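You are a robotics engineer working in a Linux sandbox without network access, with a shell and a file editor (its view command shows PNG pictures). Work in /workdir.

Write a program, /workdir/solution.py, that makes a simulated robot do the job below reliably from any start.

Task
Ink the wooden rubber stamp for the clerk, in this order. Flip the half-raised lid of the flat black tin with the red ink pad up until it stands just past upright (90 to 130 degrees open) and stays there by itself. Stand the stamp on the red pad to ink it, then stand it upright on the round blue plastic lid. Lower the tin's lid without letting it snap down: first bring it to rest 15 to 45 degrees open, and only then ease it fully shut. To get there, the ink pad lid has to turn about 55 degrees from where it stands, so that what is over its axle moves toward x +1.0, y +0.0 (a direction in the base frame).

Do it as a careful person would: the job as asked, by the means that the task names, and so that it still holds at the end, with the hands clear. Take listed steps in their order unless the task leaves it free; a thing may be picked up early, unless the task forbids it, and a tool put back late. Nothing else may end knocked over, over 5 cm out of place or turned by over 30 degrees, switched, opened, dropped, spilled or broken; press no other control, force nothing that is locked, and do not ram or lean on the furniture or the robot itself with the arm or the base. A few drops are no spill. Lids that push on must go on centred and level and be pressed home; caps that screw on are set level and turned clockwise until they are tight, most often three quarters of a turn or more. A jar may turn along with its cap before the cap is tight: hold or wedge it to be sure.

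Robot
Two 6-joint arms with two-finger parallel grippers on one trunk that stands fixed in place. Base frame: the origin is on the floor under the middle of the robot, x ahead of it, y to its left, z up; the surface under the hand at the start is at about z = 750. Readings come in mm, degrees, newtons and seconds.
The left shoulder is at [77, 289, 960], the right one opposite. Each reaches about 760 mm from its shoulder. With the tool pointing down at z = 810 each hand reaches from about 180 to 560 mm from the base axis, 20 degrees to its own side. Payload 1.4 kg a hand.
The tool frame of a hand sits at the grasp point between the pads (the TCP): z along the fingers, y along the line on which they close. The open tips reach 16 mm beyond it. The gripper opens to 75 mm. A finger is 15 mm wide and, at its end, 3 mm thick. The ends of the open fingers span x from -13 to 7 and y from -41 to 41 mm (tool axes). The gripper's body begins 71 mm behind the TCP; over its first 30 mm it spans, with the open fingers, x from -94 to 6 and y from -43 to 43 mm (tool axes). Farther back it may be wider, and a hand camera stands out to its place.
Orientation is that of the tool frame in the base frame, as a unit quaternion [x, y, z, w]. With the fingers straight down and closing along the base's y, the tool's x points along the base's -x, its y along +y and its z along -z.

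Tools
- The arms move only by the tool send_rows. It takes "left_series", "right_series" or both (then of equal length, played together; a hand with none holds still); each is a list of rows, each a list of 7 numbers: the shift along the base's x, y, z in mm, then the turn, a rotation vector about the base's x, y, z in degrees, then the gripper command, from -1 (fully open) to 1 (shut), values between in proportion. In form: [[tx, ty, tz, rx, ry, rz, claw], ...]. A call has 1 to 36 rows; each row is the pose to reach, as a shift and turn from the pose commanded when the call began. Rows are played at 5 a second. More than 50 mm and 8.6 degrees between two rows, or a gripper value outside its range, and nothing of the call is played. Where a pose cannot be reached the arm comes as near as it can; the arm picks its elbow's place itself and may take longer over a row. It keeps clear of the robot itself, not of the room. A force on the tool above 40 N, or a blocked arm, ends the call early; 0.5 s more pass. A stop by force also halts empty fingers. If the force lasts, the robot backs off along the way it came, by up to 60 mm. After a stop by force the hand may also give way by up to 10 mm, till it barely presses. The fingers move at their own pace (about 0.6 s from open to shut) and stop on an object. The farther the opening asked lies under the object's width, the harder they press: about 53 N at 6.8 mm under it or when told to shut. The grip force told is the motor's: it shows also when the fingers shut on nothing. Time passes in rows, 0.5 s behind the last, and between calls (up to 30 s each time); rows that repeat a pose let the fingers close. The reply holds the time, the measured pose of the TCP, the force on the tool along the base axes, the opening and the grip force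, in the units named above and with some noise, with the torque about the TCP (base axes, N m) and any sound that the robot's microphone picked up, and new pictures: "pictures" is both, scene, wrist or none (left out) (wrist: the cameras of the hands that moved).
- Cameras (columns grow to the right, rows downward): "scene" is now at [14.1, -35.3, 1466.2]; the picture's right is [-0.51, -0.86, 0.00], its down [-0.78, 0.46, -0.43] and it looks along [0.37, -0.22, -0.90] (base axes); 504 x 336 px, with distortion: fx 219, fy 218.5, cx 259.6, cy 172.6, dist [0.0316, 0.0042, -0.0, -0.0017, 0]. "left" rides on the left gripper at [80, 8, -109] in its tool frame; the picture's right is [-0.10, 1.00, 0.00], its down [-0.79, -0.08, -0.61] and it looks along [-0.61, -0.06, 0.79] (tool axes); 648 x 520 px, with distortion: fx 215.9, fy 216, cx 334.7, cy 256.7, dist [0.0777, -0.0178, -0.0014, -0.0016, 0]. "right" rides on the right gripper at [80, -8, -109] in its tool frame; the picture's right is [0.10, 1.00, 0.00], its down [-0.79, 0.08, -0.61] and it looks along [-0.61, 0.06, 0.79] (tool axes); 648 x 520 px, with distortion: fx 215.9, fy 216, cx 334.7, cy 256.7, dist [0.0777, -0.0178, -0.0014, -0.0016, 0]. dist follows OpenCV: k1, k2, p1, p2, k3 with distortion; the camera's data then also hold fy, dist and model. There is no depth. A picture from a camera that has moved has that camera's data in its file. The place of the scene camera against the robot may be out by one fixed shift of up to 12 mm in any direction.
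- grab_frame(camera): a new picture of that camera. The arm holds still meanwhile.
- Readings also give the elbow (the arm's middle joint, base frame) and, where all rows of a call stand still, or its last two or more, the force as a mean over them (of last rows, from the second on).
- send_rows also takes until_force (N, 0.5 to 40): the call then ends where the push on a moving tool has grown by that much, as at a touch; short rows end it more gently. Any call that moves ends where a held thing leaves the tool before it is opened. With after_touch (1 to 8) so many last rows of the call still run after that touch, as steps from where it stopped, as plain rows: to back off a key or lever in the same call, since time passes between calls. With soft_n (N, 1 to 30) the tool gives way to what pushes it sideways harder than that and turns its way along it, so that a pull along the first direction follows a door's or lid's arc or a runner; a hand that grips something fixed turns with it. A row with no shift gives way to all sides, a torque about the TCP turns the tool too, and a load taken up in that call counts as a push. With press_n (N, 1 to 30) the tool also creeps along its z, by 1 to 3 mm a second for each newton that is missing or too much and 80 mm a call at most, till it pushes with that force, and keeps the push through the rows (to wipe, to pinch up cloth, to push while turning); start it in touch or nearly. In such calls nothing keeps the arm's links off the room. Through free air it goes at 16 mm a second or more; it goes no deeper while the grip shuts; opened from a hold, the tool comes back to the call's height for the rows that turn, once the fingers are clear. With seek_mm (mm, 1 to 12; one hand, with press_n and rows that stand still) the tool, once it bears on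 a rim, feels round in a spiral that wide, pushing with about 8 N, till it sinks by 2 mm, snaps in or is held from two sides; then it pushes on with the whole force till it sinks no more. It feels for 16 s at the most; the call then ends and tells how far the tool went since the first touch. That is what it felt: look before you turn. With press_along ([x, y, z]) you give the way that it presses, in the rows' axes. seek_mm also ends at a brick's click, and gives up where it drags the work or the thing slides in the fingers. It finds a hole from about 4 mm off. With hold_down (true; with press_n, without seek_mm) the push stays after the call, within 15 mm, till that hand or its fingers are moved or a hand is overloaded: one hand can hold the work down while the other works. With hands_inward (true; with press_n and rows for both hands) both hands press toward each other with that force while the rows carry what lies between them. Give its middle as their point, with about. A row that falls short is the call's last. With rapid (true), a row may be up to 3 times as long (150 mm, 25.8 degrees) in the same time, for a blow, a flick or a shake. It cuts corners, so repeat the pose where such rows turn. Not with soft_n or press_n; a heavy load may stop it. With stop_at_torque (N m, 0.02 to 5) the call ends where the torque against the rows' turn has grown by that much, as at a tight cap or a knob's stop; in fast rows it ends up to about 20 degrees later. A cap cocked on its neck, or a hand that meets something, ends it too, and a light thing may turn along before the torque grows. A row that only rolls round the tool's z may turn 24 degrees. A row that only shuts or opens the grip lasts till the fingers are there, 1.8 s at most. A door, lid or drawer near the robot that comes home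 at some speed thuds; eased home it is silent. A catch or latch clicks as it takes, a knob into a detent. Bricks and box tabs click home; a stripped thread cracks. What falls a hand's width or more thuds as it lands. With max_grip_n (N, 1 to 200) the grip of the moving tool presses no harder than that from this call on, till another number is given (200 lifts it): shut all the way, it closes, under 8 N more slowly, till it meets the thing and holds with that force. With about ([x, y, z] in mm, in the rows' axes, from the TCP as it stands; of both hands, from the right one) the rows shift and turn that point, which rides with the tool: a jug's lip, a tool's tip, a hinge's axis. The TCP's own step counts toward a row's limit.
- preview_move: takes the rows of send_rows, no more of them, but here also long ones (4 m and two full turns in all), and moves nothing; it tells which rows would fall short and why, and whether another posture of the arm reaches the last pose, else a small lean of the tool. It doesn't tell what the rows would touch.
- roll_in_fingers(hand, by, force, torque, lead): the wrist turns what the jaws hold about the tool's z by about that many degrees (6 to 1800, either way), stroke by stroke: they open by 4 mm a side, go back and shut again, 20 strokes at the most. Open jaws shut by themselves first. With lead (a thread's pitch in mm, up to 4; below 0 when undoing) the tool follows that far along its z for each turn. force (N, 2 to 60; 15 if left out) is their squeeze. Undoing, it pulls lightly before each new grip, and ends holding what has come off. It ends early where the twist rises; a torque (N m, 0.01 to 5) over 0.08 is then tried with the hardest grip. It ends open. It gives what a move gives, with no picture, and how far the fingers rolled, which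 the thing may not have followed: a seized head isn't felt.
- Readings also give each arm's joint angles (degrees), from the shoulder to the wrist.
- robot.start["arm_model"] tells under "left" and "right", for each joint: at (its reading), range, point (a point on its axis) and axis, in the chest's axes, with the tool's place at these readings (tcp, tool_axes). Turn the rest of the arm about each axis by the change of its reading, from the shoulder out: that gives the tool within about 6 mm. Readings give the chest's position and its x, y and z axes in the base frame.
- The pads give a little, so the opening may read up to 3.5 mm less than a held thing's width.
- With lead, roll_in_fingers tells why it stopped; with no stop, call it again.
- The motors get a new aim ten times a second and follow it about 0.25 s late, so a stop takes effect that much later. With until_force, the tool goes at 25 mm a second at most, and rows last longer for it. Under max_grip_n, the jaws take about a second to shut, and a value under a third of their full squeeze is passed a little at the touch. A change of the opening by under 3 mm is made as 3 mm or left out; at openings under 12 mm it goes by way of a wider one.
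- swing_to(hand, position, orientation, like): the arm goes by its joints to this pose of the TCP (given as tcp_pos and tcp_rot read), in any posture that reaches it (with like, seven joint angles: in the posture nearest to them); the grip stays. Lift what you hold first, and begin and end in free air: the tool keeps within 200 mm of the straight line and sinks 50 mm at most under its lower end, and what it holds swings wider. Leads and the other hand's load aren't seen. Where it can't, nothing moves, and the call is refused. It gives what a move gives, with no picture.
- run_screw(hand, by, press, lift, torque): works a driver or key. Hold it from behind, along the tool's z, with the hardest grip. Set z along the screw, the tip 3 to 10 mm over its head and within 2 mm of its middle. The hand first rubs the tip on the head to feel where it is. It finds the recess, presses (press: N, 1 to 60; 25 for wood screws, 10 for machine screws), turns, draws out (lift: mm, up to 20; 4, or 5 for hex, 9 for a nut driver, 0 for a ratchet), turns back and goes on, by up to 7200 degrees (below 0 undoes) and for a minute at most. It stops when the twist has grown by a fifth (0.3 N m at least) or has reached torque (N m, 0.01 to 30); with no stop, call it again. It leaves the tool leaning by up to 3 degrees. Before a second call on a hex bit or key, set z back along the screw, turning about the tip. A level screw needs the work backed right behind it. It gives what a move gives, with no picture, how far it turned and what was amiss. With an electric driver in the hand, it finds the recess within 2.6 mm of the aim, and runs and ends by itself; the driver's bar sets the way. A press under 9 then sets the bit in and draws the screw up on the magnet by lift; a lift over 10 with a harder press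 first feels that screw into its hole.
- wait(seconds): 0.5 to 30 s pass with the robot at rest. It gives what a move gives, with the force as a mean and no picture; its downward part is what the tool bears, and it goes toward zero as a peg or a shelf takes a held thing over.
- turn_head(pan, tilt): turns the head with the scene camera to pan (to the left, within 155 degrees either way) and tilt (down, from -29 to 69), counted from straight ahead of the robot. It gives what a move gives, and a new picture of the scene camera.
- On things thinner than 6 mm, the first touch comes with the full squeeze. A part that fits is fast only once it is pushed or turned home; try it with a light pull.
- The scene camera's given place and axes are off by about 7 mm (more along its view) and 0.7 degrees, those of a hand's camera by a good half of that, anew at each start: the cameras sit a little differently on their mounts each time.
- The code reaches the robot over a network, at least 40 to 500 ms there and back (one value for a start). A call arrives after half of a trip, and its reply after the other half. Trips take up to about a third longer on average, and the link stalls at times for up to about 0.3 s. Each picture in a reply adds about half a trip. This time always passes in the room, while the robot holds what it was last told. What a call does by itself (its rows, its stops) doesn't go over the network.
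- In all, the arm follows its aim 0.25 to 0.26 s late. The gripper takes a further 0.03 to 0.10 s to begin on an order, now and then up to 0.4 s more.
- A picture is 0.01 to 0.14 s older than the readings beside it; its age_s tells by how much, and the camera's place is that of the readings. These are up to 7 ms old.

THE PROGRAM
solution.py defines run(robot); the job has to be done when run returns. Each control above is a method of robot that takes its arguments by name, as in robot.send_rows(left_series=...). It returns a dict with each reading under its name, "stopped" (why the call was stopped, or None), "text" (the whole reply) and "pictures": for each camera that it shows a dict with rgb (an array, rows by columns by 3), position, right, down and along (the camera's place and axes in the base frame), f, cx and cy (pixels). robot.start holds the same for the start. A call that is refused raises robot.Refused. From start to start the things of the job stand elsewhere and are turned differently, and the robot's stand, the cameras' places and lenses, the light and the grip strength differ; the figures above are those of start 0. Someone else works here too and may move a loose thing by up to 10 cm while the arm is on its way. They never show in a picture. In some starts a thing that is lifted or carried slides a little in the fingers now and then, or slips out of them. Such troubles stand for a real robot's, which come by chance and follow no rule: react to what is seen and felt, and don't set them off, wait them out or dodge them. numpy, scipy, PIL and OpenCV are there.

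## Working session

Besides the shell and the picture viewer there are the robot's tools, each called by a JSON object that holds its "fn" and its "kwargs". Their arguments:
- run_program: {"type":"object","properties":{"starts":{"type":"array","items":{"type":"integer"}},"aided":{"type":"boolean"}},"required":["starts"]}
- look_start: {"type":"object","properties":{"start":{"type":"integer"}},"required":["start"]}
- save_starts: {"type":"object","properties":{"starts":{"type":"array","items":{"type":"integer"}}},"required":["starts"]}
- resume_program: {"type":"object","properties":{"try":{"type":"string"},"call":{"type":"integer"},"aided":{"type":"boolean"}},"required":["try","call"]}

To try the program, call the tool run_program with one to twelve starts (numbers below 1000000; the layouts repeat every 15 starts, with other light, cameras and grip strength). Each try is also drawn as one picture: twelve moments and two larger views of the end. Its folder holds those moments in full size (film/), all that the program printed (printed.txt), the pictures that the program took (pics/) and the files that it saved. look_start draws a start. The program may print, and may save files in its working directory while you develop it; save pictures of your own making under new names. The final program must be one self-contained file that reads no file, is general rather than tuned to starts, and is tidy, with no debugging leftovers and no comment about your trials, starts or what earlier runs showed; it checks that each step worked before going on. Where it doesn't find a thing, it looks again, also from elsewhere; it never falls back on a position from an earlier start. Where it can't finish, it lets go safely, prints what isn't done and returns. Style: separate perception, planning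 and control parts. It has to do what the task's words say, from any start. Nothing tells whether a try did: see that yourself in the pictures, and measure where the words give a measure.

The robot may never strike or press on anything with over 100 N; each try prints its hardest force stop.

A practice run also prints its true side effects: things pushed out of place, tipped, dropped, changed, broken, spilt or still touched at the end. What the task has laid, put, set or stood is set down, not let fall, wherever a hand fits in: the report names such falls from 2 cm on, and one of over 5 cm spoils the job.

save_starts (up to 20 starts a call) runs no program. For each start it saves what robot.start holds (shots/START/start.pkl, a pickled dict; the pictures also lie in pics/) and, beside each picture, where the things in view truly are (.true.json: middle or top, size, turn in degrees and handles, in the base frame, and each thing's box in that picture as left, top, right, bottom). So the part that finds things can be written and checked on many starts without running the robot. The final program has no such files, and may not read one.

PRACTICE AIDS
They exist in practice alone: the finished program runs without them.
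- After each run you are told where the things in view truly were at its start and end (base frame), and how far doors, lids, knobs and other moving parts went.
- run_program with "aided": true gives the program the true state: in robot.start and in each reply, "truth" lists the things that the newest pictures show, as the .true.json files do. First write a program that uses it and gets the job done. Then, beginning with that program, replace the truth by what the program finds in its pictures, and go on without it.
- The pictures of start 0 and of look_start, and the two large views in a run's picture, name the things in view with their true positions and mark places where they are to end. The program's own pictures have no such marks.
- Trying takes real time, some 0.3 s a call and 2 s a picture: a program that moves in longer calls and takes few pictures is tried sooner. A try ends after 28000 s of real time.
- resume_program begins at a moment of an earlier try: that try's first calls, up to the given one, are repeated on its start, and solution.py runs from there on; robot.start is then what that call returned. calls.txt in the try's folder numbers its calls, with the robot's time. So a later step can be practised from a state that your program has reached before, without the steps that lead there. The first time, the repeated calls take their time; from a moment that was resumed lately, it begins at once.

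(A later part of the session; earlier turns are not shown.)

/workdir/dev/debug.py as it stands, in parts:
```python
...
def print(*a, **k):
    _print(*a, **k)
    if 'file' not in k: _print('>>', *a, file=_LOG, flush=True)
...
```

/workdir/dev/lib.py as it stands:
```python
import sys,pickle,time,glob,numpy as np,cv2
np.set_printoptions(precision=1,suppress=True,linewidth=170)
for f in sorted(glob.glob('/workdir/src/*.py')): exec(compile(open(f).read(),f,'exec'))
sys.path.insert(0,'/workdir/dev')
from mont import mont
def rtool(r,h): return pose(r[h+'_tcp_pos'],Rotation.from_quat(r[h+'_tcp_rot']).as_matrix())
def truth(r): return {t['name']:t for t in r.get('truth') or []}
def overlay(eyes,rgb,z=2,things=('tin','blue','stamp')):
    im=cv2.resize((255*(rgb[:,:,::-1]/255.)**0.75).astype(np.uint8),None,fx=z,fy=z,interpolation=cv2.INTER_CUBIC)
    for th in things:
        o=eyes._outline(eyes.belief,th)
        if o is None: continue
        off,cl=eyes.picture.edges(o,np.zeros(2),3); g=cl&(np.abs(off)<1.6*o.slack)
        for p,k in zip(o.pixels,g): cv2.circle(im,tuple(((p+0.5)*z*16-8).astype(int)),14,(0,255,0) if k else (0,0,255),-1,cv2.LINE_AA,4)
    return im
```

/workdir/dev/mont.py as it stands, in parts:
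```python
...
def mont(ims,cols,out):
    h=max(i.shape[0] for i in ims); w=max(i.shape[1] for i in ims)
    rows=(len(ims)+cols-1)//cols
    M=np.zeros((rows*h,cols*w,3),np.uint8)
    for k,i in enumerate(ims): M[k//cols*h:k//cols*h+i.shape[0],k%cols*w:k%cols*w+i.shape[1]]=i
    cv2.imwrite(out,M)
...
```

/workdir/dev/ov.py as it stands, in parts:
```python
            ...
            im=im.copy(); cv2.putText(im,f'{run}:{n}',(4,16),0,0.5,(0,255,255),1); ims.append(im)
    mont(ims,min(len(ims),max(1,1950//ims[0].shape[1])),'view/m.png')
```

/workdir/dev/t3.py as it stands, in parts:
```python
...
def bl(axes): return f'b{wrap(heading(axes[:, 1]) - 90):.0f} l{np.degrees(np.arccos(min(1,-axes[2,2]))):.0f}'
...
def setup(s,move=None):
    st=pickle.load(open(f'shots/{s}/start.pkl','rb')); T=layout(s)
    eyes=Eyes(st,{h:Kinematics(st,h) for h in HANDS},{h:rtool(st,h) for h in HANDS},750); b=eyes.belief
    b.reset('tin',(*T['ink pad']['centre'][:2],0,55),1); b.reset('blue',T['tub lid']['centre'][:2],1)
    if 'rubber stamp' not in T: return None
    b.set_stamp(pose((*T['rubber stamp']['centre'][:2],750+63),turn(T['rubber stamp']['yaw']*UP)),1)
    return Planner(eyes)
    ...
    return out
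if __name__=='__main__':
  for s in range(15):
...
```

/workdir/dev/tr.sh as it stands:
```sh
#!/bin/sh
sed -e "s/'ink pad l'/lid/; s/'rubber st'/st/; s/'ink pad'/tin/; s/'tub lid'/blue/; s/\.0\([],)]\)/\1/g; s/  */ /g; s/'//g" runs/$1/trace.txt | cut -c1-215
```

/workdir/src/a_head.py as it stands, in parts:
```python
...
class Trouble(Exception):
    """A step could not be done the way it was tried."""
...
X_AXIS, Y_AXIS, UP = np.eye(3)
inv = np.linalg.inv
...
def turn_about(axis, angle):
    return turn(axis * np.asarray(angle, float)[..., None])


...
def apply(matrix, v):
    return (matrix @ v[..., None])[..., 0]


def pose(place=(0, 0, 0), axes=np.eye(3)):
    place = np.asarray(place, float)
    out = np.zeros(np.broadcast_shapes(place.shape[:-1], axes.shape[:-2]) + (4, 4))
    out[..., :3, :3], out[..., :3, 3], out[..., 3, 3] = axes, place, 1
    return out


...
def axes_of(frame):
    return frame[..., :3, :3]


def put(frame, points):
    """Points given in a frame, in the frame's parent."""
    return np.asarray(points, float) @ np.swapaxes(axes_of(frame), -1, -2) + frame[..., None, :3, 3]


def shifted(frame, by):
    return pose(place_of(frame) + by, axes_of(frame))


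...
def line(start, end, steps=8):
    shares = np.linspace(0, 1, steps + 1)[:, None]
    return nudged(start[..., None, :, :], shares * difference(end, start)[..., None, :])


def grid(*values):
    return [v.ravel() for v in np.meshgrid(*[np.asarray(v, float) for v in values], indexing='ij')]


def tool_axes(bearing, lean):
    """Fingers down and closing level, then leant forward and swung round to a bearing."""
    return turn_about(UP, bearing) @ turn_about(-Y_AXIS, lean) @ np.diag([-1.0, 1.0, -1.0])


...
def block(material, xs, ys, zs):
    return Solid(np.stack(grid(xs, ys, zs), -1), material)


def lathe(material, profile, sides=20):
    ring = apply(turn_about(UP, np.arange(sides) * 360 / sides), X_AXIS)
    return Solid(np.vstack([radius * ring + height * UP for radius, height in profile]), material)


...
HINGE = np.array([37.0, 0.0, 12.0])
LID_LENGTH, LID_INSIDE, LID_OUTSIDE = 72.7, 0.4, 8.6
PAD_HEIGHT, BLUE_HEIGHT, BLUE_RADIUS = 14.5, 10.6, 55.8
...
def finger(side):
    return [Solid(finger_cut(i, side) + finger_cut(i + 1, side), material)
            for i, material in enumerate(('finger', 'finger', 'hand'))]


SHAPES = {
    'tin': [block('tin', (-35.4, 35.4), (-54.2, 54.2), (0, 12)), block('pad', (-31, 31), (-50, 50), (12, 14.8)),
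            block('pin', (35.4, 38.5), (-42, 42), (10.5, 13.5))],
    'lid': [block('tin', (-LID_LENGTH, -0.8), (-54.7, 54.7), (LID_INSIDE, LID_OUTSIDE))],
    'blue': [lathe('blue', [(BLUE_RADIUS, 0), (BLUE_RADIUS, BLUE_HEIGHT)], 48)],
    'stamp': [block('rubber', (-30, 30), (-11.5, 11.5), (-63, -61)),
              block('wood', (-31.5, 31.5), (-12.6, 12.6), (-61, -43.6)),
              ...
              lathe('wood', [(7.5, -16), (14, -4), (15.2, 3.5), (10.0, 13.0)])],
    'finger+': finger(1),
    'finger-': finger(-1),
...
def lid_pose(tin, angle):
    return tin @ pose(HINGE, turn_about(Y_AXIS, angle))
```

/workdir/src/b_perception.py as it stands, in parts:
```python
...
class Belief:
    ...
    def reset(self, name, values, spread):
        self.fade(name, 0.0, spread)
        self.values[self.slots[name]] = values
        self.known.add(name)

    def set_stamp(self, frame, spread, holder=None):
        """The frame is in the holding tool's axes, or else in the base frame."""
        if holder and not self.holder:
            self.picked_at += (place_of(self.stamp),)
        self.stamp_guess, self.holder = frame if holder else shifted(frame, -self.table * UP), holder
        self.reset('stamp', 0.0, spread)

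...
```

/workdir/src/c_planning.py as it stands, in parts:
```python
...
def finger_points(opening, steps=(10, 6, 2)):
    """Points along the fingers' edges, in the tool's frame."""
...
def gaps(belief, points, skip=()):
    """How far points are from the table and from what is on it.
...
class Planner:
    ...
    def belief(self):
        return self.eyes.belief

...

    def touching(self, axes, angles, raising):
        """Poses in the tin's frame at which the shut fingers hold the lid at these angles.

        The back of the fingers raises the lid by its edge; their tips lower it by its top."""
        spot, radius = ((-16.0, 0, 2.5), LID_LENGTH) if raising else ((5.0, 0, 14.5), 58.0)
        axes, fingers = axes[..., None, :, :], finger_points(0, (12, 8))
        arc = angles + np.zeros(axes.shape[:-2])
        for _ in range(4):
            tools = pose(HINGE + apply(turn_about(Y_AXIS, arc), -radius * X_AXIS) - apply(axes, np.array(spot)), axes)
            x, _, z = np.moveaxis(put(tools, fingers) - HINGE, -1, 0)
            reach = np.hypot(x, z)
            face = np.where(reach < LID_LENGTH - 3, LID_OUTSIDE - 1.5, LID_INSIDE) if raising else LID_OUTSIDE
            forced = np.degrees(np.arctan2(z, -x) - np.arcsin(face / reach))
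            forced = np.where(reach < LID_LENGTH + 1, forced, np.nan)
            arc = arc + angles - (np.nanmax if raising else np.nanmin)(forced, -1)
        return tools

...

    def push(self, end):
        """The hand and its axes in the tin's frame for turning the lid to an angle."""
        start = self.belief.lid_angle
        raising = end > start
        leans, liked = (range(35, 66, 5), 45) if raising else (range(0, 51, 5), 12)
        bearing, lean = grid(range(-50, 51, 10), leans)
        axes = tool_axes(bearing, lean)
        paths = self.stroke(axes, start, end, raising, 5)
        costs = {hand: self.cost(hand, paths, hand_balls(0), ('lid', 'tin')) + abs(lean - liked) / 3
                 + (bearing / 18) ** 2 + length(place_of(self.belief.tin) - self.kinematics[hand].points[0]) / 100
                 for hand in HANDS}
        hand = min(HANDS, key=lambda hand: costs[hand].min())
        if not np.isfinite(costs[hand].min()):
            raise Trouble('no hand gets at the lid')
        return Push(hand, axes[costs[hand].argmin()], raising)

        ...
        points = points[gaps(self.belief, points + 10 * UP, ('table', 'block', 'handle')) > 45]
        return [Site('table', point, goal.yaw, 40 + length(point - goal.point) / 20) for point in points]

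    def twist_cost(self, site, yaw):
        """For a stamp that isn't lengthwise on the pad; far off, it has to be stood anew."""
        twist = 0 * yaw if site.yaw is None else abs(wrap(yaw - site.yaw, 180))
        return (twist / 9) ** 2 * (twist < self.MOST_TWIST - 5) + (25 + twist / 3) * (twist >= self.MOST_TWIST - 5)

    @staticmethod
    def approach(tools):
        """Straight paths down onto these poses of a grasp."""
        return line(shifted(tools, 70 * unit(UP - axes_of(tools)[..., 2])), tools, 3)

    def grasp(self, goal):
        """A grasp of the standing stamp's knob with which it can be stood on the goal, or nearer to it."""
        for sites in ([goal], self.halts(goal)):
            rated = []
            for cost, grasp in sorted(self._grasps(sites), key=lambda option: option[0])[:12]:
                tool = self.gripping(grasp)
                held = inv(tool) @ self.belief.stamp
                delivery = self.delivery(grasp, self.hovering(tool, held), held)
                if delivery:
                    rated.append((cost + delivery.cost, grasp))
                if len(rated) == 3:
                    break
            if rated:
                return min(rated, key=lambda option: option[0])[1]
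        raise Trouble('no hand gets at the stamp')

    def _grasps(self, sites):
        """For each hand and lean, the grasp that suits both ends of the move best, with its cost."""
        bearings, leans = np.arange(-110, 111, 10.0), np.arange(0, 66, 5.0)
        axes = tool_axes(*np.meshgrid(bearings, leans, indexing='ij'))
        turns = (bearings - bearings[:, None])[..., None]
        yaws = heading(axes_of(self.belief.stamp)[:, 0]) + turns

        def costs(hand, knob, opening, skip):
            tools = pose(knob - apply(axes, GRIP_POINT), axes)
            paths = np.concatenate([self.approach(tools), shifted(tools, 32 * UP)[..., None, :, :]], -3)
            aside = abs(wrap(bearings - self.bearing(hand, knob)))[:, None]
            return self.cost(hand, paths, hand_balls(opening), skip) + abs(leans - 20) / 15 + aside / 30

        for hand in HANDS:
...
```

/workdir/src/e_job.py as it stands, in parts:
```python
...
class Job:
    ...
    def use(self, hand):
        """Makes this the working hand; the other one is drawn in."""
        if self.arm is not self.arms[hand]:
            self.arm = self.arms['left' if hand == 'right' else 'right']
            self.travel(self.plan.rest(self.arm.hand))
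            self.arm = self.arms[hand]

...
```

```bash
cd /workdir && sh dev/tr.sh 008_start5 2>/dev/null | head -80 || ls runs
```

```text
[0] SEE left 0.9s [blue, tin] [0.96/158/4, 1.00/100/1, 0.97/78/1, -] tab 746.6 tin [514.7 136.2 -4.9 48.6] +-0.9 blue [426.9 -58.6] stamp None [ 0. 0. 746.6] yaw 0 tilt 0.0 
[0] SEE right 0.6s [blue] [0.83/145/1, 0.88/21/3X, 0.97/65/4, -] tab 747.2 tin [519.7 145.5 -2.7 48.5] +-0.9 blue [439.2 -52.2] stamp None [ 0. 0. 747.2] yaw 0 tilt 0.0 
[1] 4s left follow [249.2 339.5 997.6] b0 l0 miss [ 0.8 0.7 -0.3] fr [48 23 31] sag [14 -8 1] Fz 1.6 w 75.0
[2] 7s right follow [436.8 -31.2 905.4] b35 l15 miss [0.5 0.8 0.5] fr [64 40 25] sag [ 5 -14 5] Fz -1.2 w 75.0
[3] SEE right 0.5s [blue, stamp, tin] [1.00/108/5, 0.99/160/0, 0.81/63/1] tab 748.4 tin [521.3 148.8 -2.4 55.2] +-0.7 blue [441.8 -49.2] stamp None [610.9 78.3 811.3] yaw 110 tilt 0.0 
 TRUE {lid: 54.9, st: ([611, 83, 789], 110, 0), tin: ([520, 150, 757], -90, 0), blue: ([450, -50, 755], -90, 0)}
[4] 12s right follow [ 250. -339.3 999.1] b0 l0 miss [-0. -0.5 -0.6] fr [54 38 27] sag [ 18 -17 8] Fz 1.9 w 75.0
[5] 16s left follow [470.1 165.6 906.7] b-18 l15 miss [ 1.4 -0.5 0.4] fr [52 31 33] sag [ 19 -18 -1] Fz -0.1 w 75.0
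[6] SEE left 0.2s [blue, stamp, tin] [0.99/239/4, 0.98/126/1, 0.97/60/2] tab 748.7 tin [517.5 149.2 -1.9 55.4] +-0.4 blue [441. -49.1] stamp None [606.3 79. 811.4] yaw 110 tilt 0.0 
 TRUE {lid: 54.9, st: ([611, 83, 789], 110, 0), tin: ([520, 150, 757], -90, 0), blue: ([450, -50, 755], -90, 0)}
PUSH 0.1s (106,) left b0 l45
[7] 18s left grip [465.3 162.3 902.4] b-18 l15 fr [52 31 33] sag [ 19 -18 -1] Fz 0.6 w 0.0
[8] 21s left follow [463.6 150.8 854. ] b-2 l45 miss [-0.3 0.2 2.2] fr [67 43 41] sag [ 0 -3 -12] Fz -1.2 w 0.0
[9] SEE left 0.2s [blue, stamp, tin] [1.00/297/4, 0.97/111/1, 0.81/39/0] tab 749.5 tin [518.7 148.6 -1.9 55.2] +-0.3 blue [441.5 -49.2] stamp None [607.2 78.1 812.7] yaw 110 tilt 0.0 
 TRUE {lid: 54.9, st: ([611, 83, 789], 110, 0), tin: ([520, 150, 757], -90, 0), blue: ([450, -50, 755], -90, 0)}
[10] 23s left follow [463.2 150.6 855.3] b-2 l45 miss [ 1.1 -0.2 1.4] fr [71 42 31] sag [ -5 -1 -25] Fz -2.8 w 0.0
[11] 25s left follow [478.9 149.5 811.6] b-2 l45 miss [0.4 0.4 0.1] fr [70 39 39] sag [ -6 2 -34] Fz 1.1 w 0.0
[12] SEE left 0.5s [blue, stamp, tin] [0.07/22/1X, 0.96/89/5, 0.67/28/0, 0.87/202/0] tab 749.7 tin [582.3 210.8 -9.1 54.2] +-0.5 blue [441.5 -49.1] stamp None [607.2 78.5 812.8] yaw 111 tilt 0.1 
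 TRUE {lid: 53.9, st: ([611, 83, 789], 110, 0), tin: ([583, 213, 757], -98, 0), blue: ([450, -50, 755], -90, 0)}
>> Trouble: the tin has been moved
PUSH 0.1s (106,) left b0 l45
[13] 28s left grip [478. 147.8 812.6] b-2 l45 fr [70 39 39] sag [ -6 2 -34] Fz -0.5 w 0.0
[14] 30s left follow [527.4 220.7 855.7] b-9 l45 miss [ 0.1 -1.1 0.5] fr [67 52 57] sag [ -2 -15 -10] Fz -2.6 w 0.0
[15] SEE left 0.2s [stamp, tin] [0.97/307/2, -, 0.82/98/2] tab 749.8 tin [582.9 210.8 -9.3 54. ] +-0.3 blue [441.9 -48.9] stamp None [607.8 78.9 812.8] yaw 110 tilt 0.2 
 TRUE {lid: 53.9, st: ([611, 83, 789], 110, 0), tin: ([583, 213, 757], -98, 0), blue: ([450, -50, 755], -90, 0)}
[16] 33s left follow [545.1 217. 812.9] b-9 l45 miss [-2.4 0.4 -1.8] fr [66 44 50] sag [-3 -5 -2] Fz 2.2 w 0.0
[17] 34s left follow [540.3 217.2 809.3] b-9 l45 miss [2.4 0.2 1.9] fr [66 36 47] sag [ -3 -15 -9] Fz 1.8 w 0.0
[18] 36s left follow [544.4 217. 812.4] b-10 l45 miss [-1.7 0.4 -1.2] fr [66 31 42] sag [-4 -8 -1] Fz 0.0 w 0.0
[19] 38s left follow [543.6 217.3 811.7] b-9 l45 miss [-0.9 0.1 -0.6] fr [66 32 46] sag [-5 -6 3] Fz 1.3 w 0.0
[20] SEE left 0.2s [stamp, tin] [0.98/319/1, -, 0.85/110/1] tab 749.8 tin [582.8 211. -9.3 54.2] +-0.4 blue [442.1 -48.8] stamp None [607.9 79.2 812.9] yaw 109 tilt 0.2 
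 TRUE {lid: 53.9, st: ([611, 83, 789], 110, 0), tin: ([583, 213, 757], -98, 0), blue: ([450, -50, 755], -90, 0)}
[21] 40s left follow [543.7 217.5 811.7] b-9 l45 miss [-0.8 0.2 -0.4] fr [65 32 40] sag [-6 -6 15] Fz 0.5 w 0.0
[22] 46s left follow [624.3 203.8 822.4] b-10 l45 miss [ 1.3 0.2 -0. ] fr [70 37 34] sag [ 0 -13 6] Fz 0.5 w 0.0
[23] 49s left follow [589. 209.8 865. ] b-9 l45 miss [0.1 0.2 2.3] fr [81 43 30] sag [-14 -4 0] Fz -1.8 w 0.0
[25] SEE left 0.3s [stamp, tin] [0.96/458/2, -, 0.94/138/1] tab 749.6 tin [583.3 210.5 -9.3 103.7] +-0.8 blue [441.9 -48.8] stamp None [607.8 79.2 812.5] yaw 109 tilt 0.2 
 TRUE {lid: 105.7, st: ([611, 83, 789], 110, 0), tin: ([583, 213, 757], -98, 0), blue: ([450, -50, 755], -90, 0)}
GRASP 1.9s left b0 l40 56 tin
[26] 55s left grip [588.1 211.7 863.8] b-9 l44 fr [81 43 30] sag [-14 -4 0] Fz -0.5 w 56.4
[27] 58s left follow [581.3 79.1 873.6] b0 l40 miss [0.3 0.1 2.8] fr [73 41 27] sag [-25 -7 4] Fz 1.0 w 56.4
[28] SEE left 0.2s [stamp, tin] [0.97/378/3, -, 0.68/116/1] tab 749.4 tin [583.4 210.5 -9.4 108. ] +-0.5 blue [441.9 -48.9] stamp None [608.1 79. 812.2] yaw 109 tilt 0.3 
 TRUE {lid: 105.7, st: ([611, 83, 789], 110, 0), tin: ([583, 213, 757], -98, 0), blue: ([450, -50, 755], -90, 0)}
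[29] 60s left follow [581.9 80. 876.7] b0 l40 miss [-0. -1. -0.6] fr [75 28 10] sag [-29 9 -18] Fz -1.5 w 56.4
[30] 63s left follow [604.6 79.7 812. ] b0 l40 miss [ 1.2 -0.7 -1.7] fr [83 27 28] sag [-19 12 -42] Fz 0.6 w 56.4
[31] SEE left 0.7s [stamp, tin] [0.82/351/10, -, 0.58/122/9X, 0.75/153/2] tab 749.3 tin [583.1 210.9 -9.6 107. ] +-0.4 blue [441.6 -48.7] stamp None [611. 80.4 810.9] yaw 108 tilt 0.1 
 TRUE {lid: 105.7, st: ([611, 83, 789], 110, 0), tin: ([583, 213, 757], -98, 0), blue: ([450, -50, 755], -90, 0)}
[32] 66s left follow [610.9 79.2 812.2] b-0 l41 miss [-2.2 1.1 -3.2] fr [93 25 10] sag [ -6 2 -18] Fz 1.9 w 56.4
[33] 68s left follow [610.3 80.7 810.2] b-0 l40 miss [-1.5 -0.3 -1.2] fr [95 26 20] sag [-3 1 -4] Fz 1.1 w 56.4
[34] 69s left grip [609.8 80.3 810.3] b-0 l40 fr [95 26 20] sag [-3 1 -4] Fz -1.0 w 27.2
[36] 73s left follow [607.2 81.4 836.6] b-0 l40 miss [ 2.7 -1.1 6.7] fr [105 42 24] sag [-17 -20 0] Fz -2.4 w 27.2
[37] 76s left follow [610.1 80.4 844.1] b0 l40 miss [-0.2 -0.2 -0.9] fr [111 24 6] sag [-25 3 -24] Fz -3.2 w 27.2
[38] SEE left 0.2s [stamp, tin] [0.78/294/2, -, 0.74/139/1] tab 749.2 tin [582.9 210.9 -9.5 108.6] +-0.4 blue [441.4 -48.7] stamp left [612.6 80.4 844.9] yaw 109 tilt 2.4 [-3.3 -0.1 0.8]
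 TRUE {lid: 105.7, st: ([610, 84, 822], 110, 0), tin: ([583, 213, 757], -98, 0), blue: ([450, -50, 755], -90, 0)}
[39] 81s left follow [578.6 211.7 837.6] b-25 l42 miss [1.7 0.5 4.5] fr [98 28 6] sag [-42 -1 -23] Fz 0.6 w 27.2
[40] 82s left follow [579.6 212. 843.8] b-25 l43 miss [ 0.7 0.2 -1.7] fr [89 30 0] sag [-30 -3 -34] Fz -3.1 w 27.2
[41] SEE left 0.3s [stamp, tin] [0.97/359/4, 1.00/22/0X, 0.85/126/0] tab 749.1 tin [582.9 211.1 -9.5 104.6] +-1.1 blue [441.5 -48.6] stamp left [581.9 210.2 845.9] yaw 85 tilt 1.0 [-4. -0. 1.7]
 TRUE {lid: 105.7, st: ([578, 213, 823], 85, 2), tin: ([583, 213, 757], -98, 0), blue: ([450, -50, 755], -90, 0)}
[42] 85s left follow [578. 213.3 829.5] b-25 l43 miss [ 1.3 -0.4 1.6] fr [80 48 18] sag [-42 20 -58] Fz 3.0 w 27.2
[43] 87s left follow [576.4 213.6 827.7] b-25 l43 miss [ 2.9 -0.7 3.4] fr [82 32 16] sag [-44 -1 -55] Fz -2.1 w 27.2
[44] 89s left follow [581.1 212.8 832.9] b-25 l44 miss [-1.8 0. -1.8] fr [81 25 14] sag [-43 7 -51] Fz -2.2 w 27.2
[45] 91s left follow [578.8 211.8 831.4] b-25 l44 miss [ 0.5 1.1 -0.3] fr [76 14 20] sag [-35 -8 -32] Fz -2.7 w 27.2
[51] 99s left touch_down [581.5 211.4 823.9] b-25 l45 fr [76 14 20] sag [-35 -8 -32] Fz 2.9 w 27.2
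[52] 101s left grip [581.9 211.9 824.9] b-25 l45 fr [76 14 20] sag [-35 -8 -32] Fz -0.4 w 56.2
[53] 103s left follow [561.2 222.6 894.9] b-25 l45 miss [-3.4 0.6 -5.2] fr [68 25 29] sag [-24 6 -20] Fz -1.0 w 56.2
[55] SEE left 0.4s [blue, stamp, tin] [0.98/360/3, 0.93/41/0, 0.86/134/1] tab 749.0 tin [583.4 209. -9.6 104. ] +-1.1 blue [441. -50.2] stamp None [585.2 210.4 826.7] yaw 83 tilt 0.5 
 TRUE {lid: 105.8, st: ([585, 214, 803], 85, 0), tin: ([583, 212, 757], -98, 0), blue: ([450, -50, 755], -90, 0)}
GRASP 2.0s left b-10 l25 56 blue
[56] 109s left grip [561.4 220.5 896. ] b-25 l46 fr [68 25 29] sag [-24 6 -20] Fz 0.7 w 56.2
[57] 111s left follow [567.3 213.9 893.8] b-10 l25 miss [ 0.3 -0.4 0. ] fr [77 43 43] sag [-11 -17 -1] Fz -1.0 w 56.2
[58] SEE left 0.2s [stamp, tin] [0.99/324/3, -, 0.98/121/2] tab 749.0 tin [584.1 208.5 -9.8 105.2] +-0.9 blue [441.3 -50.4] stamp None [584.9 210.4 827.1] yaw 83 tilt 1.0 
 TRUE {lid: 105.8, st: ([585, 214, 803], 85, 0), tin: ([583, 212, 757], -98, 0), blue: ([450, -50, 755], -90, 0)}
[59] 114s left follow [583.1 210.7 827.1] b-10 l25 miss [-0.9 0.2 -1.3] fr [83 40 35] sag [ -4 -21 8] Fz 2.0 w 56.2
[60] SEE left 0.2s [stamp, tin] [0.99/340/2, -, 0.93/151/0] tab 749.0 tin [584.3 208.4 -9.8 103.6] +-1.7 blue [441.4 -50.5] stamp None [584.9 210.4 827.2] yaw 83 tilt 1.1 
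 TRUE {lid: 105.8, st: ([585, 214, 803], 85, 0), tin: ([583, 212, 757], -98, 0), blue: ([450, -50, 755], -90, 0)}
[61] 117s left follow [581.9 210.7 825.9] b-10 l25 miss [0.3 0.2 0. ] fr [83 40 33] sag [ -4 -21 5] Fz 0.2 w 56.2
[62] 118s left grip [581.7 211.6 826.2] b-10 l25 fr [83 40 33] sag [ -4 -21 5] Fz 0.7 w 27.8
[64] 122s left follow [580.1 212.3 839.3] b-10 l24 miss [ 1.7 -0.7 3.5] fr [100 28 15] sag [-27 -4 -18] Fz -3.1 w 27.8
[65] 124s left follow [582.1 211.6 843.1] b-10 l25 miss [-0.4 0.1 -0.4] fr [101 33 18] sag [-29 2 -22] Fz -2.6 w 27.8
[66] SEE left 0.2s [stamp, tin] [0.98/323/2, -, 0.87/119/0] tab 749.1 tin [584.3 208.5 -9.8 104.1] +-0.9 blue [441.4 -50.5] stamp left [583.9 211. 843.5] yaw 83 tilt 2.2 [-2.9 -0.1 -0. ]
 TRUE {lid: 105.8, st: ([584, 215, 820], 85, 0), tin: ([583, 212, 757], -98, 0), blue: ([450, -50, 755], -90, 0)}
[67] 130s left follow [439.6 -48.2 840.1] b-40 l23 miss [-0.2 -0.5 2.3] fr [90 26 14] sag [-44 11 -28] Fz -1.0 w 27.8
```

```bash
cd /workdir && python - <<'EOF'
import re
p='src/a_head.py'; s=open(p).read()
s=s.replace("LID_LENGTH, LID_INSIDE, LID_OUTSIDE = 72.7, 0.4, 8.6","LID_LENGTH, LID_INSIDE, LID_OUTSIDE = 73.0, 0.4, 8.6")
s=s.replace("block('pad', (-31, 31), (-50, 50), (12, 14.8))","block('pad', (-31, 31), (-49.7, 49.7), (12, 14.8))")
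s=s.replace("(-LID_LENGTH, -0.8)","(-LID_LENGTH, -0.6)")
old=s[s.index("    'stamp': [block('rubber'"):s.index("    'finger+': finger(1)")]
new="""    'stamp': [block('rubber', (-30, 30), (-11.5, 11.5), (-63, -60.2)),
              block('wood', (-31.7, 31.7), (-12.6, 12.6), (-60.2, -43.9)),
              block('label', (-28, 28), (-12.9, -12.5), (-59.1, -46.5)),
              lathe('wood', [(8.5, -43.9), (6, -30.6)]), lathe('wood', [(6, -30.6), (8.1, -15.4)]),
              lathe('wood', [(8.1, -15.4), (14.1, -4.8), (15.2, 3.7), (10.0, 13.0)])],
"""
s=s.replace(old,new); open(p,'w').write(s)

p='src/c_planning.py'; s=open(p).read()
old=s[s.index("    def touching(self"):s.index("    def push(self")]
new='''    @staticmethod
    def touching(axes, angles, raising):
        """Poses in the tin's frame at which the shut fingers hold the lid at these angles.

        Their tips stay a little short of its edge: inside it to raise it, outside to lower it."""
        lids, axes = lid_pose(pose(), angles), axes[..., None, :, :]
        tip, short = ((-4.2, 0, 16), 18) if raising else ((5, 0, 14.5), 15)
        own = np.swapaxes(axes_of(lids), -1, -2) @ axes
        tools = pose((short - LID_LENGTH) * X_AXIS - apply(own, np.array(tip)), own)
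        x, _, z = np.moveaxis(put(tools, finger_points(0, (24, 16))), -1, 0)
        if raising:
            hollow = x > 3 - LID_LENGTH
            shift = (np.where(hollow, LID_OUTSIDE - 1.5, LID_INSIDE) - z).min(-1, where=x > -LID_LENGTH, initial=np.inf)
        else:
            shift = (LID_OUTSIDE - z).max(-1, where=x > -LID_LENGTH, initial=-np.inf)
        return lids @ shifted(tools, shift[..., None] * UP)

    def stroke(self, axes, start, end, raising, steps=16):
        """The path of a push: over the lid, beside it, along its arc, beside it again, over it."""
        arc = self.touching(axes, np.linspace(start, end, steps), raising)
        sides = []
        for angle, tool in ((start, arc[..., 0, :, :]), (end, arc[..., -1, :, :])):
            beside = shifted(tool, -22 * X_AXIS if raising else 15 * apply(turn_about(Y_AXIS, angle), UP) + 8 * UP)
            sides.append(np.stack([beside, shifted(beside, (-15, 0, 45) if raising else (0, 0, 35))], -3))
        return self.belief.tin @ np.concatenate([sides[0][..., ::-1, :, :], arc, sides[1]], -3)

'''
s=s.replace(old,new); open(p,'w').write(s)
EOF
cat > dev/t4.py <<'EOF'
exec(open('/workdir/dev/t3.py').read().split("if __name__")[0])
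P=setup(0); b=P.belief
import matplotlib; matplotlib.use('Agg'); import matplotlib.pyplot as plt
cases=[(True,55,106,0,45),(True,55,106,30,35),(True,55,106,0,60),(False,106,31,0,10),(False,106,31,0,40),(False,118,31,-30,50),(False,31,0,0,10),(False,31,0,30,45)]
fig,ax=plt.subplots(2,4,figsize=(19,10))
for a,(r,s,e,be,le) in zip(ax.ravel(),cases):
    path=inv(b.tin)@P.stroke(tool_axes(be,le),s,e,r,4); angs=[s,s,*np.linspace(s,e,4),e,e]
    for t,an,c in zip(path,angs,'kgrbmcgk'):
        p=put(t,finger_points(0,(12,8))); a.plot(p[:,0],p[:,2],c+'.',ms=2)
        L=put(lid_pose(pose(),an),[(0,0,.4),(-73,0,.4),(-73,0,8.6),(0,0,8.6),(0,0,.4)]); a.plot(L[:,0],L[:,2],c)
    a.plot([-36,36,36,-36,-36],[0,0,14,14,0],'k'); a.set_aspect(1); a.set_title(str((r,s,e,be,le)))
plt.tight_layout(); plt.savefig('view/m.png',dpi=80)
# clearance of the way in
for r,s,leans in ((True,55,range(35,66,5)),(True,35,range(35,66,5)),(True,85,range(35,66,5)),(False,106,range(0,51,5)),(False,125,range(0,51,5)),(False,31,range(0,51,5))):
    be,le=grid(range(-50,51,10),leans); b.values[b.slots['tin'][3]]=s
    paths=P.stroke(tool_axes(be,le),s,100 if r else 10,r,4); way=line(paths[:,0],paths[:,1],8)
    g=(gaps(b,put(way,finger_points(0)),('table','blue','block','handle','clutter'))).min((-1,-2)); print(r,s,g.min(),g.max())
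EOF
python dev/t4.py
```

```text
Traceback (most recent call last):
  File "/workdir/dev/t4.py", line 3, in <module>
    import matplotlib; matplotlib.use('Agg'); import matplotlib.pyplot as plt
    ^^^^^^^^^^^^^^^^^
ModuleNotFoundError: No module named 'matplotlib'
```

View /workdir/view/m.png

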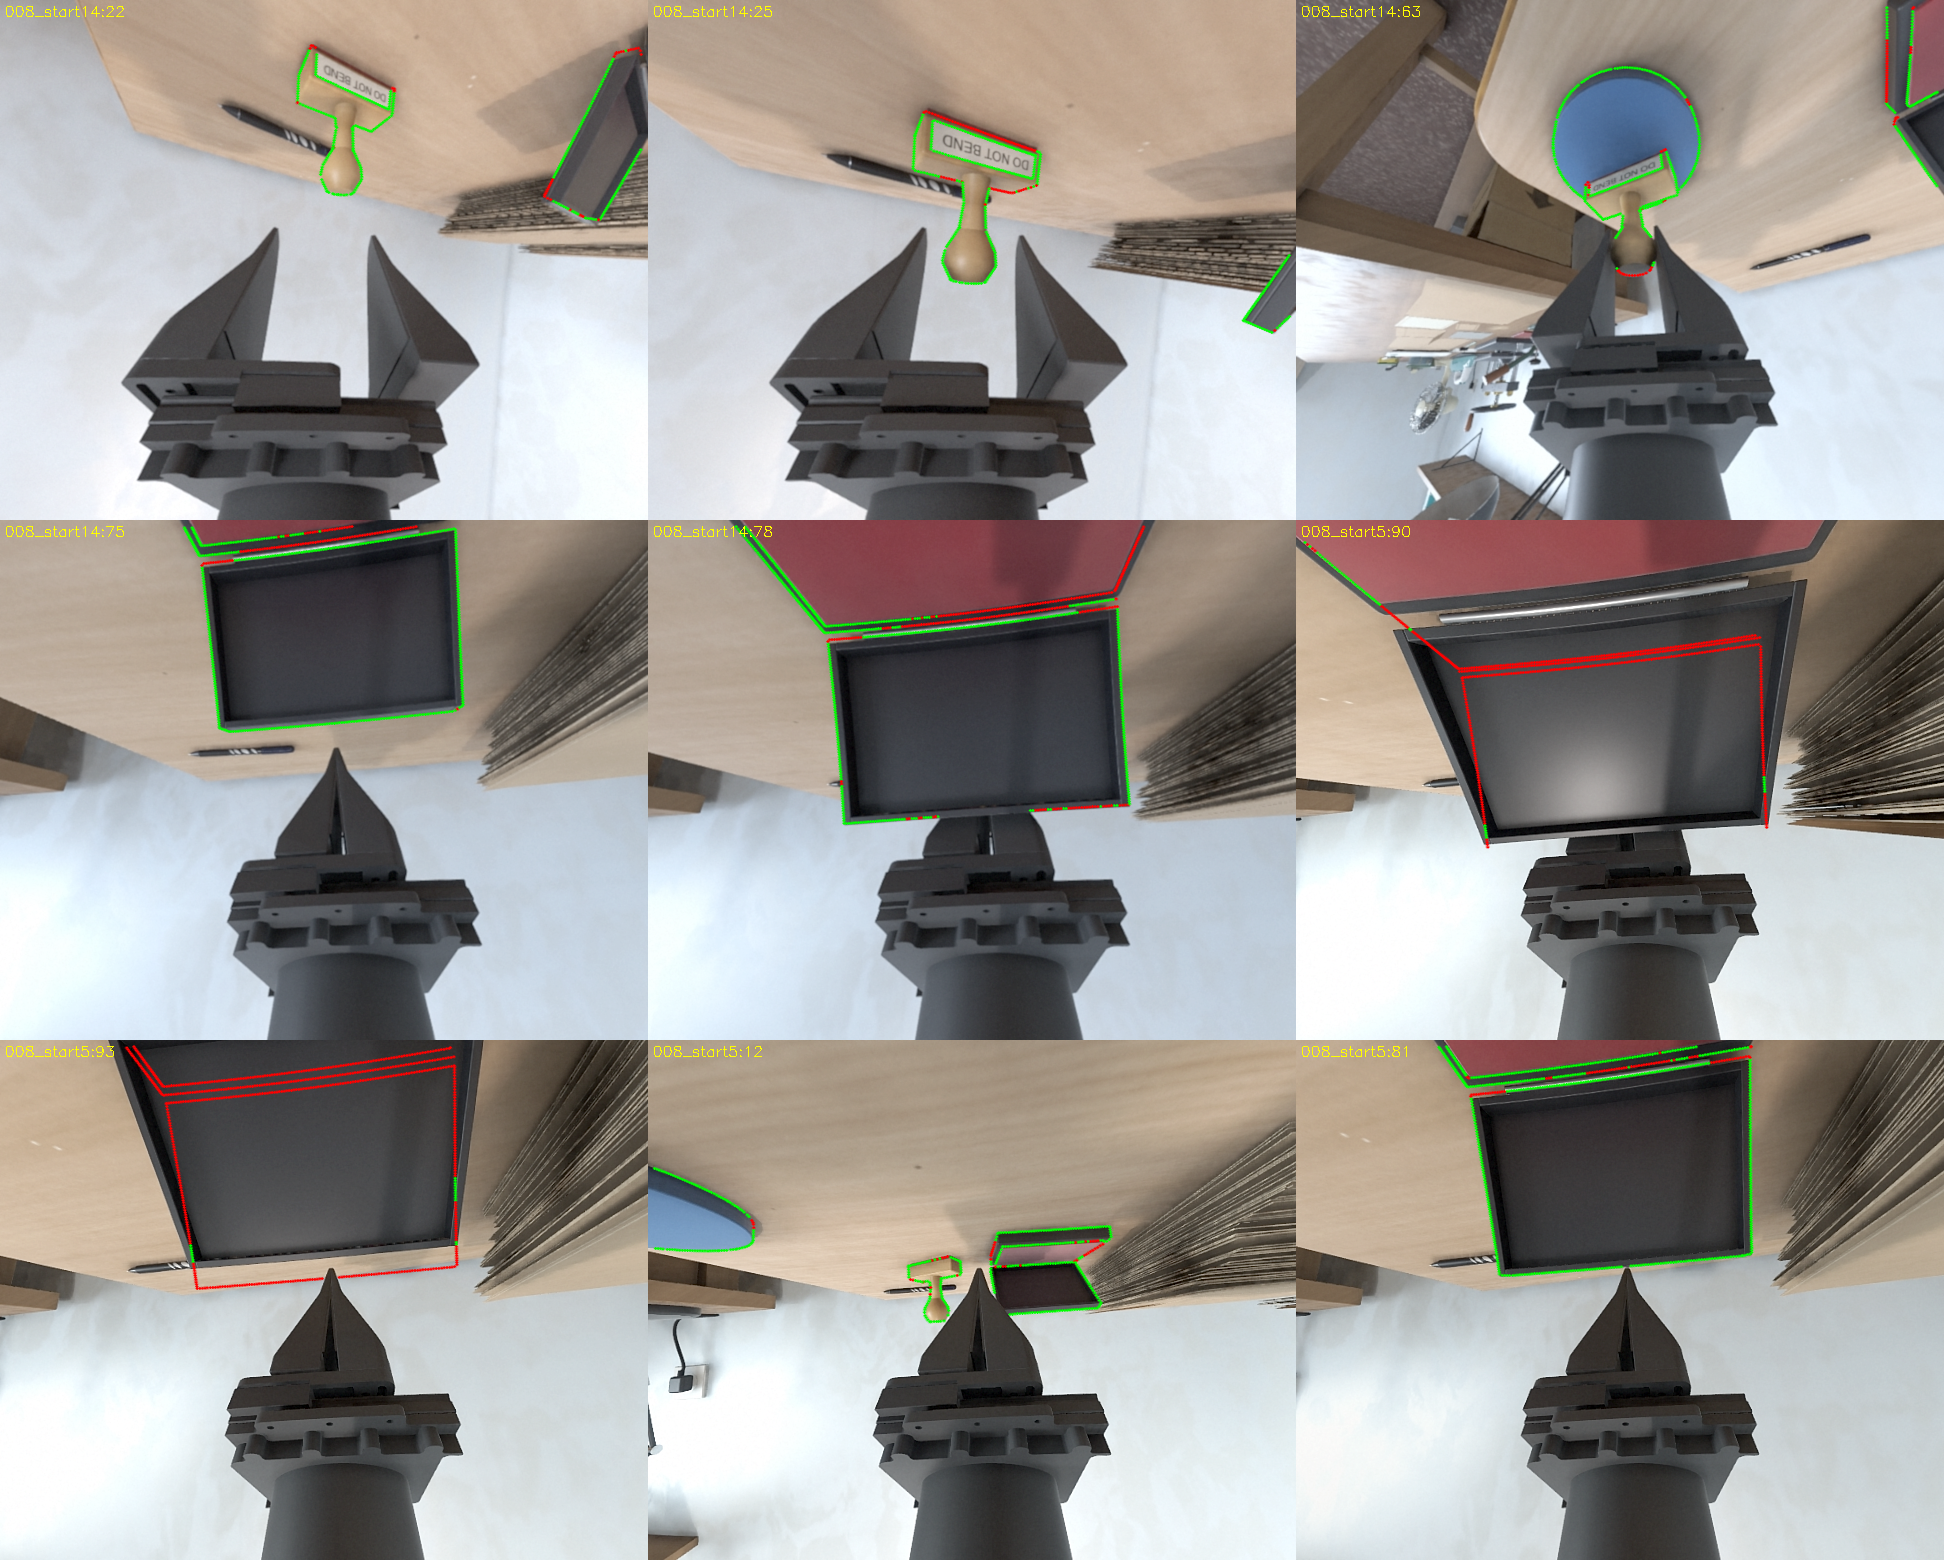

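```bash
cd /workdir && cat > dev/t4.py <<'EOF'
exec(open('/workdir/dev/t3.py').read().split("if __name__")[0])
P=setup(0); b=P.belief
cases=[(True,55,106,0,45),(True,55,106,30,35),(True,55,106,0,60),(False,106,31,0,10),(False,106,31,0,40),(False,118,31,-30,50),(False,31,0,0,10),(False,31,0,30,45)]
ims=[]; px=lambda p:np.c_[200+p[:,0]*1.7,350-p[:,2]*1.7].astype(np.int32)
cols=[(0,0,0),(0,160,0),(0,0,255),(255,0,0),(255,0,255),(160,160,0),(0,160,0),(0,0,0)]
for (r,s,e,be,le) in cases:
    im=np.full((360,400,3),255,np.uint8)
    path=inv(b.tin)@P.stroke(tool_axes(be,le),s,e,r,4); angs=[s,s,*np.linspace(s,e,4),e,e]
    for t,an,c in zip(path,angs,cols):
        cv2.polylines(im,[cv2.convexHull(px(put(t,finger_points(0,(12,)))))],True,c,1,cv2.LINE_AA)
        cv2.polylines(im,[px(put(lid_pose(pose(),an),[(0,0,.4),(-73,0,.4),(-73,0,8.6),(0,0,8.6)]))],True,c,1,cv2.LINE_AA)
    cv2.polylines(im,[px(np.array([(-36,0,0),(36,0,0),(36,0,14),(-36,0,14)]))],True,(0,0,0)); cv2.putText(im,str((r,s,e,be,le)),(4,16),0,0.5,(0,0,0)); ims.append(im)
mont(ims,4,'view/m.png')
for r,s,leans in ((True,55,range(35,66,5)),(True,35,range(35,66,5)),(True,85,range(35,66,5)),(False,106,range(0,51,5)),(False,125,range(0,51,5)),(False,31,range(0,51,5))):
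    be,le=grid(range(-50,51,10),leans); b.values[b.slots['tin'][3]]=s
    paths=P.stroke(tool_axes(be,le),s,100 if r else 10,r,4); way=line(paths[:,0],paths[:,1],8)
    g=(gaps(b,put(way,finger_points(0)),('table','blue','block','handle','clutter'))).min((-1,-2)); print(r,s,g.min(),g.max())
EOF
python dev/t4.py
```

```text
True 55 19.200956312011833 22.18829126083253
True 35 7.359711001033117 14.185603042390081
True 85 16.590965810712877 21.991335071171356
False 106 10.82019169672295 14.959842020609933
False 125 -3.8809867864701815 12.141055583328786
False 31 21.857338405616815 21.857338405617014
```

View /workdir/view/m.png

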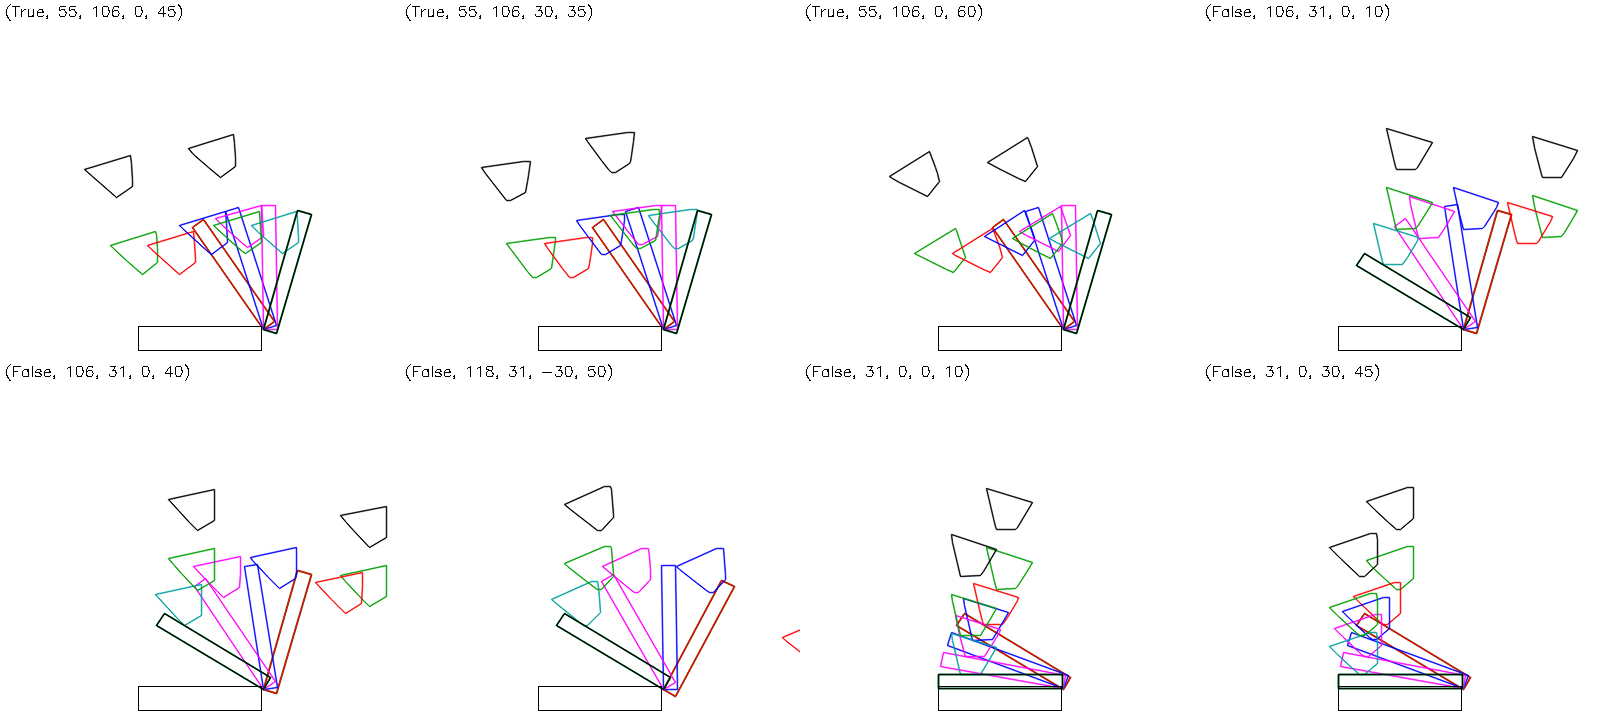

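```bash
cd /workdir && python - <<'EOF'
p='src/c_planning.py'; s=open(p).read()
old=s[s.index("        lids, axes = lid_pose(pose(), angles)"):s.index("    def stroke(self")]
new='''        lids = lid_pose(pose(), angles)
        own = np.swapaxes(axes_of(lids), -1, -2) @ axes[..., None, :, :]
        across = np.clip(own[..., 2:, 2], 0, 1)
        tip, short = ((-4.2, 0, 16), 18) if raising else ((5, 0, 14.5), np.minimum(15, 24 * np.sqrt(1 - across ** 2)))
        tools = pose((short - LID_LENGTH) * X_AXIS - apply(own, np.array(tip)), own)
        x, _, z = np.moveaxis(put(tools, finger_points(0, (24, 16))), -1, 0)
        if raising:
            face = np.where(x > 3 - LID_LENGTH, LID_OUTSIDE - 1.5, LID_INSIDE)
            shift = (face - z).min(-1, where=x > -LID_LENGTH, initial=99)
        else:
            shift = (LID_OUTSIDE - z).max(-1, where=x > -LID_LENGTH, initial=-99)
        return lids @ shifted(tools, shift[..., None] * UP)

'''
s=s.replace(old,new)
s=s.replace("""        leans, liked = (range(35, 66, 5), 45) if raising else (range(0, 51, 5), 12)
""","""        if raising and start < 30:
            raise Trouble('the lid is too low to get under')
        leans, liked = (range(35, 71, 5), 45) if raising else (np.arange(0, min(61, 168 - start), 5), 12)
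""")
open(p,'w').write(s)
EOF
python dev/t4.py; cat > dev/t5.py <<'EOF'
exec(open('/workdir/dev/t3.py').read().split("if __name__")[0])
P=setup(0); b=P.belief
for y in (-50,50,150,250):
  row=[]
  for x in (320,370,420,470,520,570,620):
    b.reset('tin',(x,y,0,55),1); b.reset('blue',(400,y-200),1); b.set_stamp(pose((400,y-200,750+74)),1); o=''
    for a in (105,31,0):
        try: p=P.push(a); o+=f' {p.hand[0]}{bl(p.axes)}'.replace(' l','/')
        except Trouble: o+=' ---'
        b.values[b.slots['tin'][3]]=a
    row.append(f'{x}:{o}')
  print(y,' | '.join(row))
EOF
python dev/t5.py
```

```text
True 55 19.200956312011833 22.18829126083253
True 35 7.359711001033117 14.185603042390081
True 85 16.590965810712877 21.991335071171356
False 106 11.181027881349666 14.959842020609933
False 125 -1.3704293197515431 12.141055583328786
False 31 21.857338405616815 21.857338405617014
-50 320: rb0/45 rb0/10 rb0/10 | 370: rb0/45 rb0/10 rb0/10 | 420: rb0/45 rb0/15 rb0/10 | 470: rb0/45 rb10/25 rb0/15 | 520: rb0/45 rb10/40 rb0/20 | 570: rb0/45 rb10/50 rb10/30 | 620: rb10/45 rb10/60 rb10/40
50 320:/b0/45/b0/10/b0/10 | 370:/b0/45/b0/10/b0/10 | 420:/b0/45/b0/15/b0/10 | 470:/b0/45/b-10/25/b0/15 | 520:/b0/45/b-10/40/b0/20 | 570:/b0/45/b-10/50/b-10/30 | 620:/b-10/45/b-10/60/b-10/40
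150 320:/b10/45/b0/10/b0/10 | 370:/b0/45/b0/10/b0/10 | 420:/b0/45/b0/10/b0/10 | 470:/b0/45/b0/20/b0/10 | 520:/b0/45/b0/30/b0/15 | 570:/b0/45/b-10/40/b0/20 | 620:/b0/45/b0/55/b0/30
250 320:/b30/45/b0/10/b0/10 | 370:/b20/45/b0/10/b0/10 | 420:/b0/45/b0/10/b0/10 | 470:/b0/45/b0/15/b0/10 | 520:/b0/45/b0/25/b0/10 | 570:/b0/45/b0/35/b0/15 | 620:/b0/45/b0/50/b0/30
```

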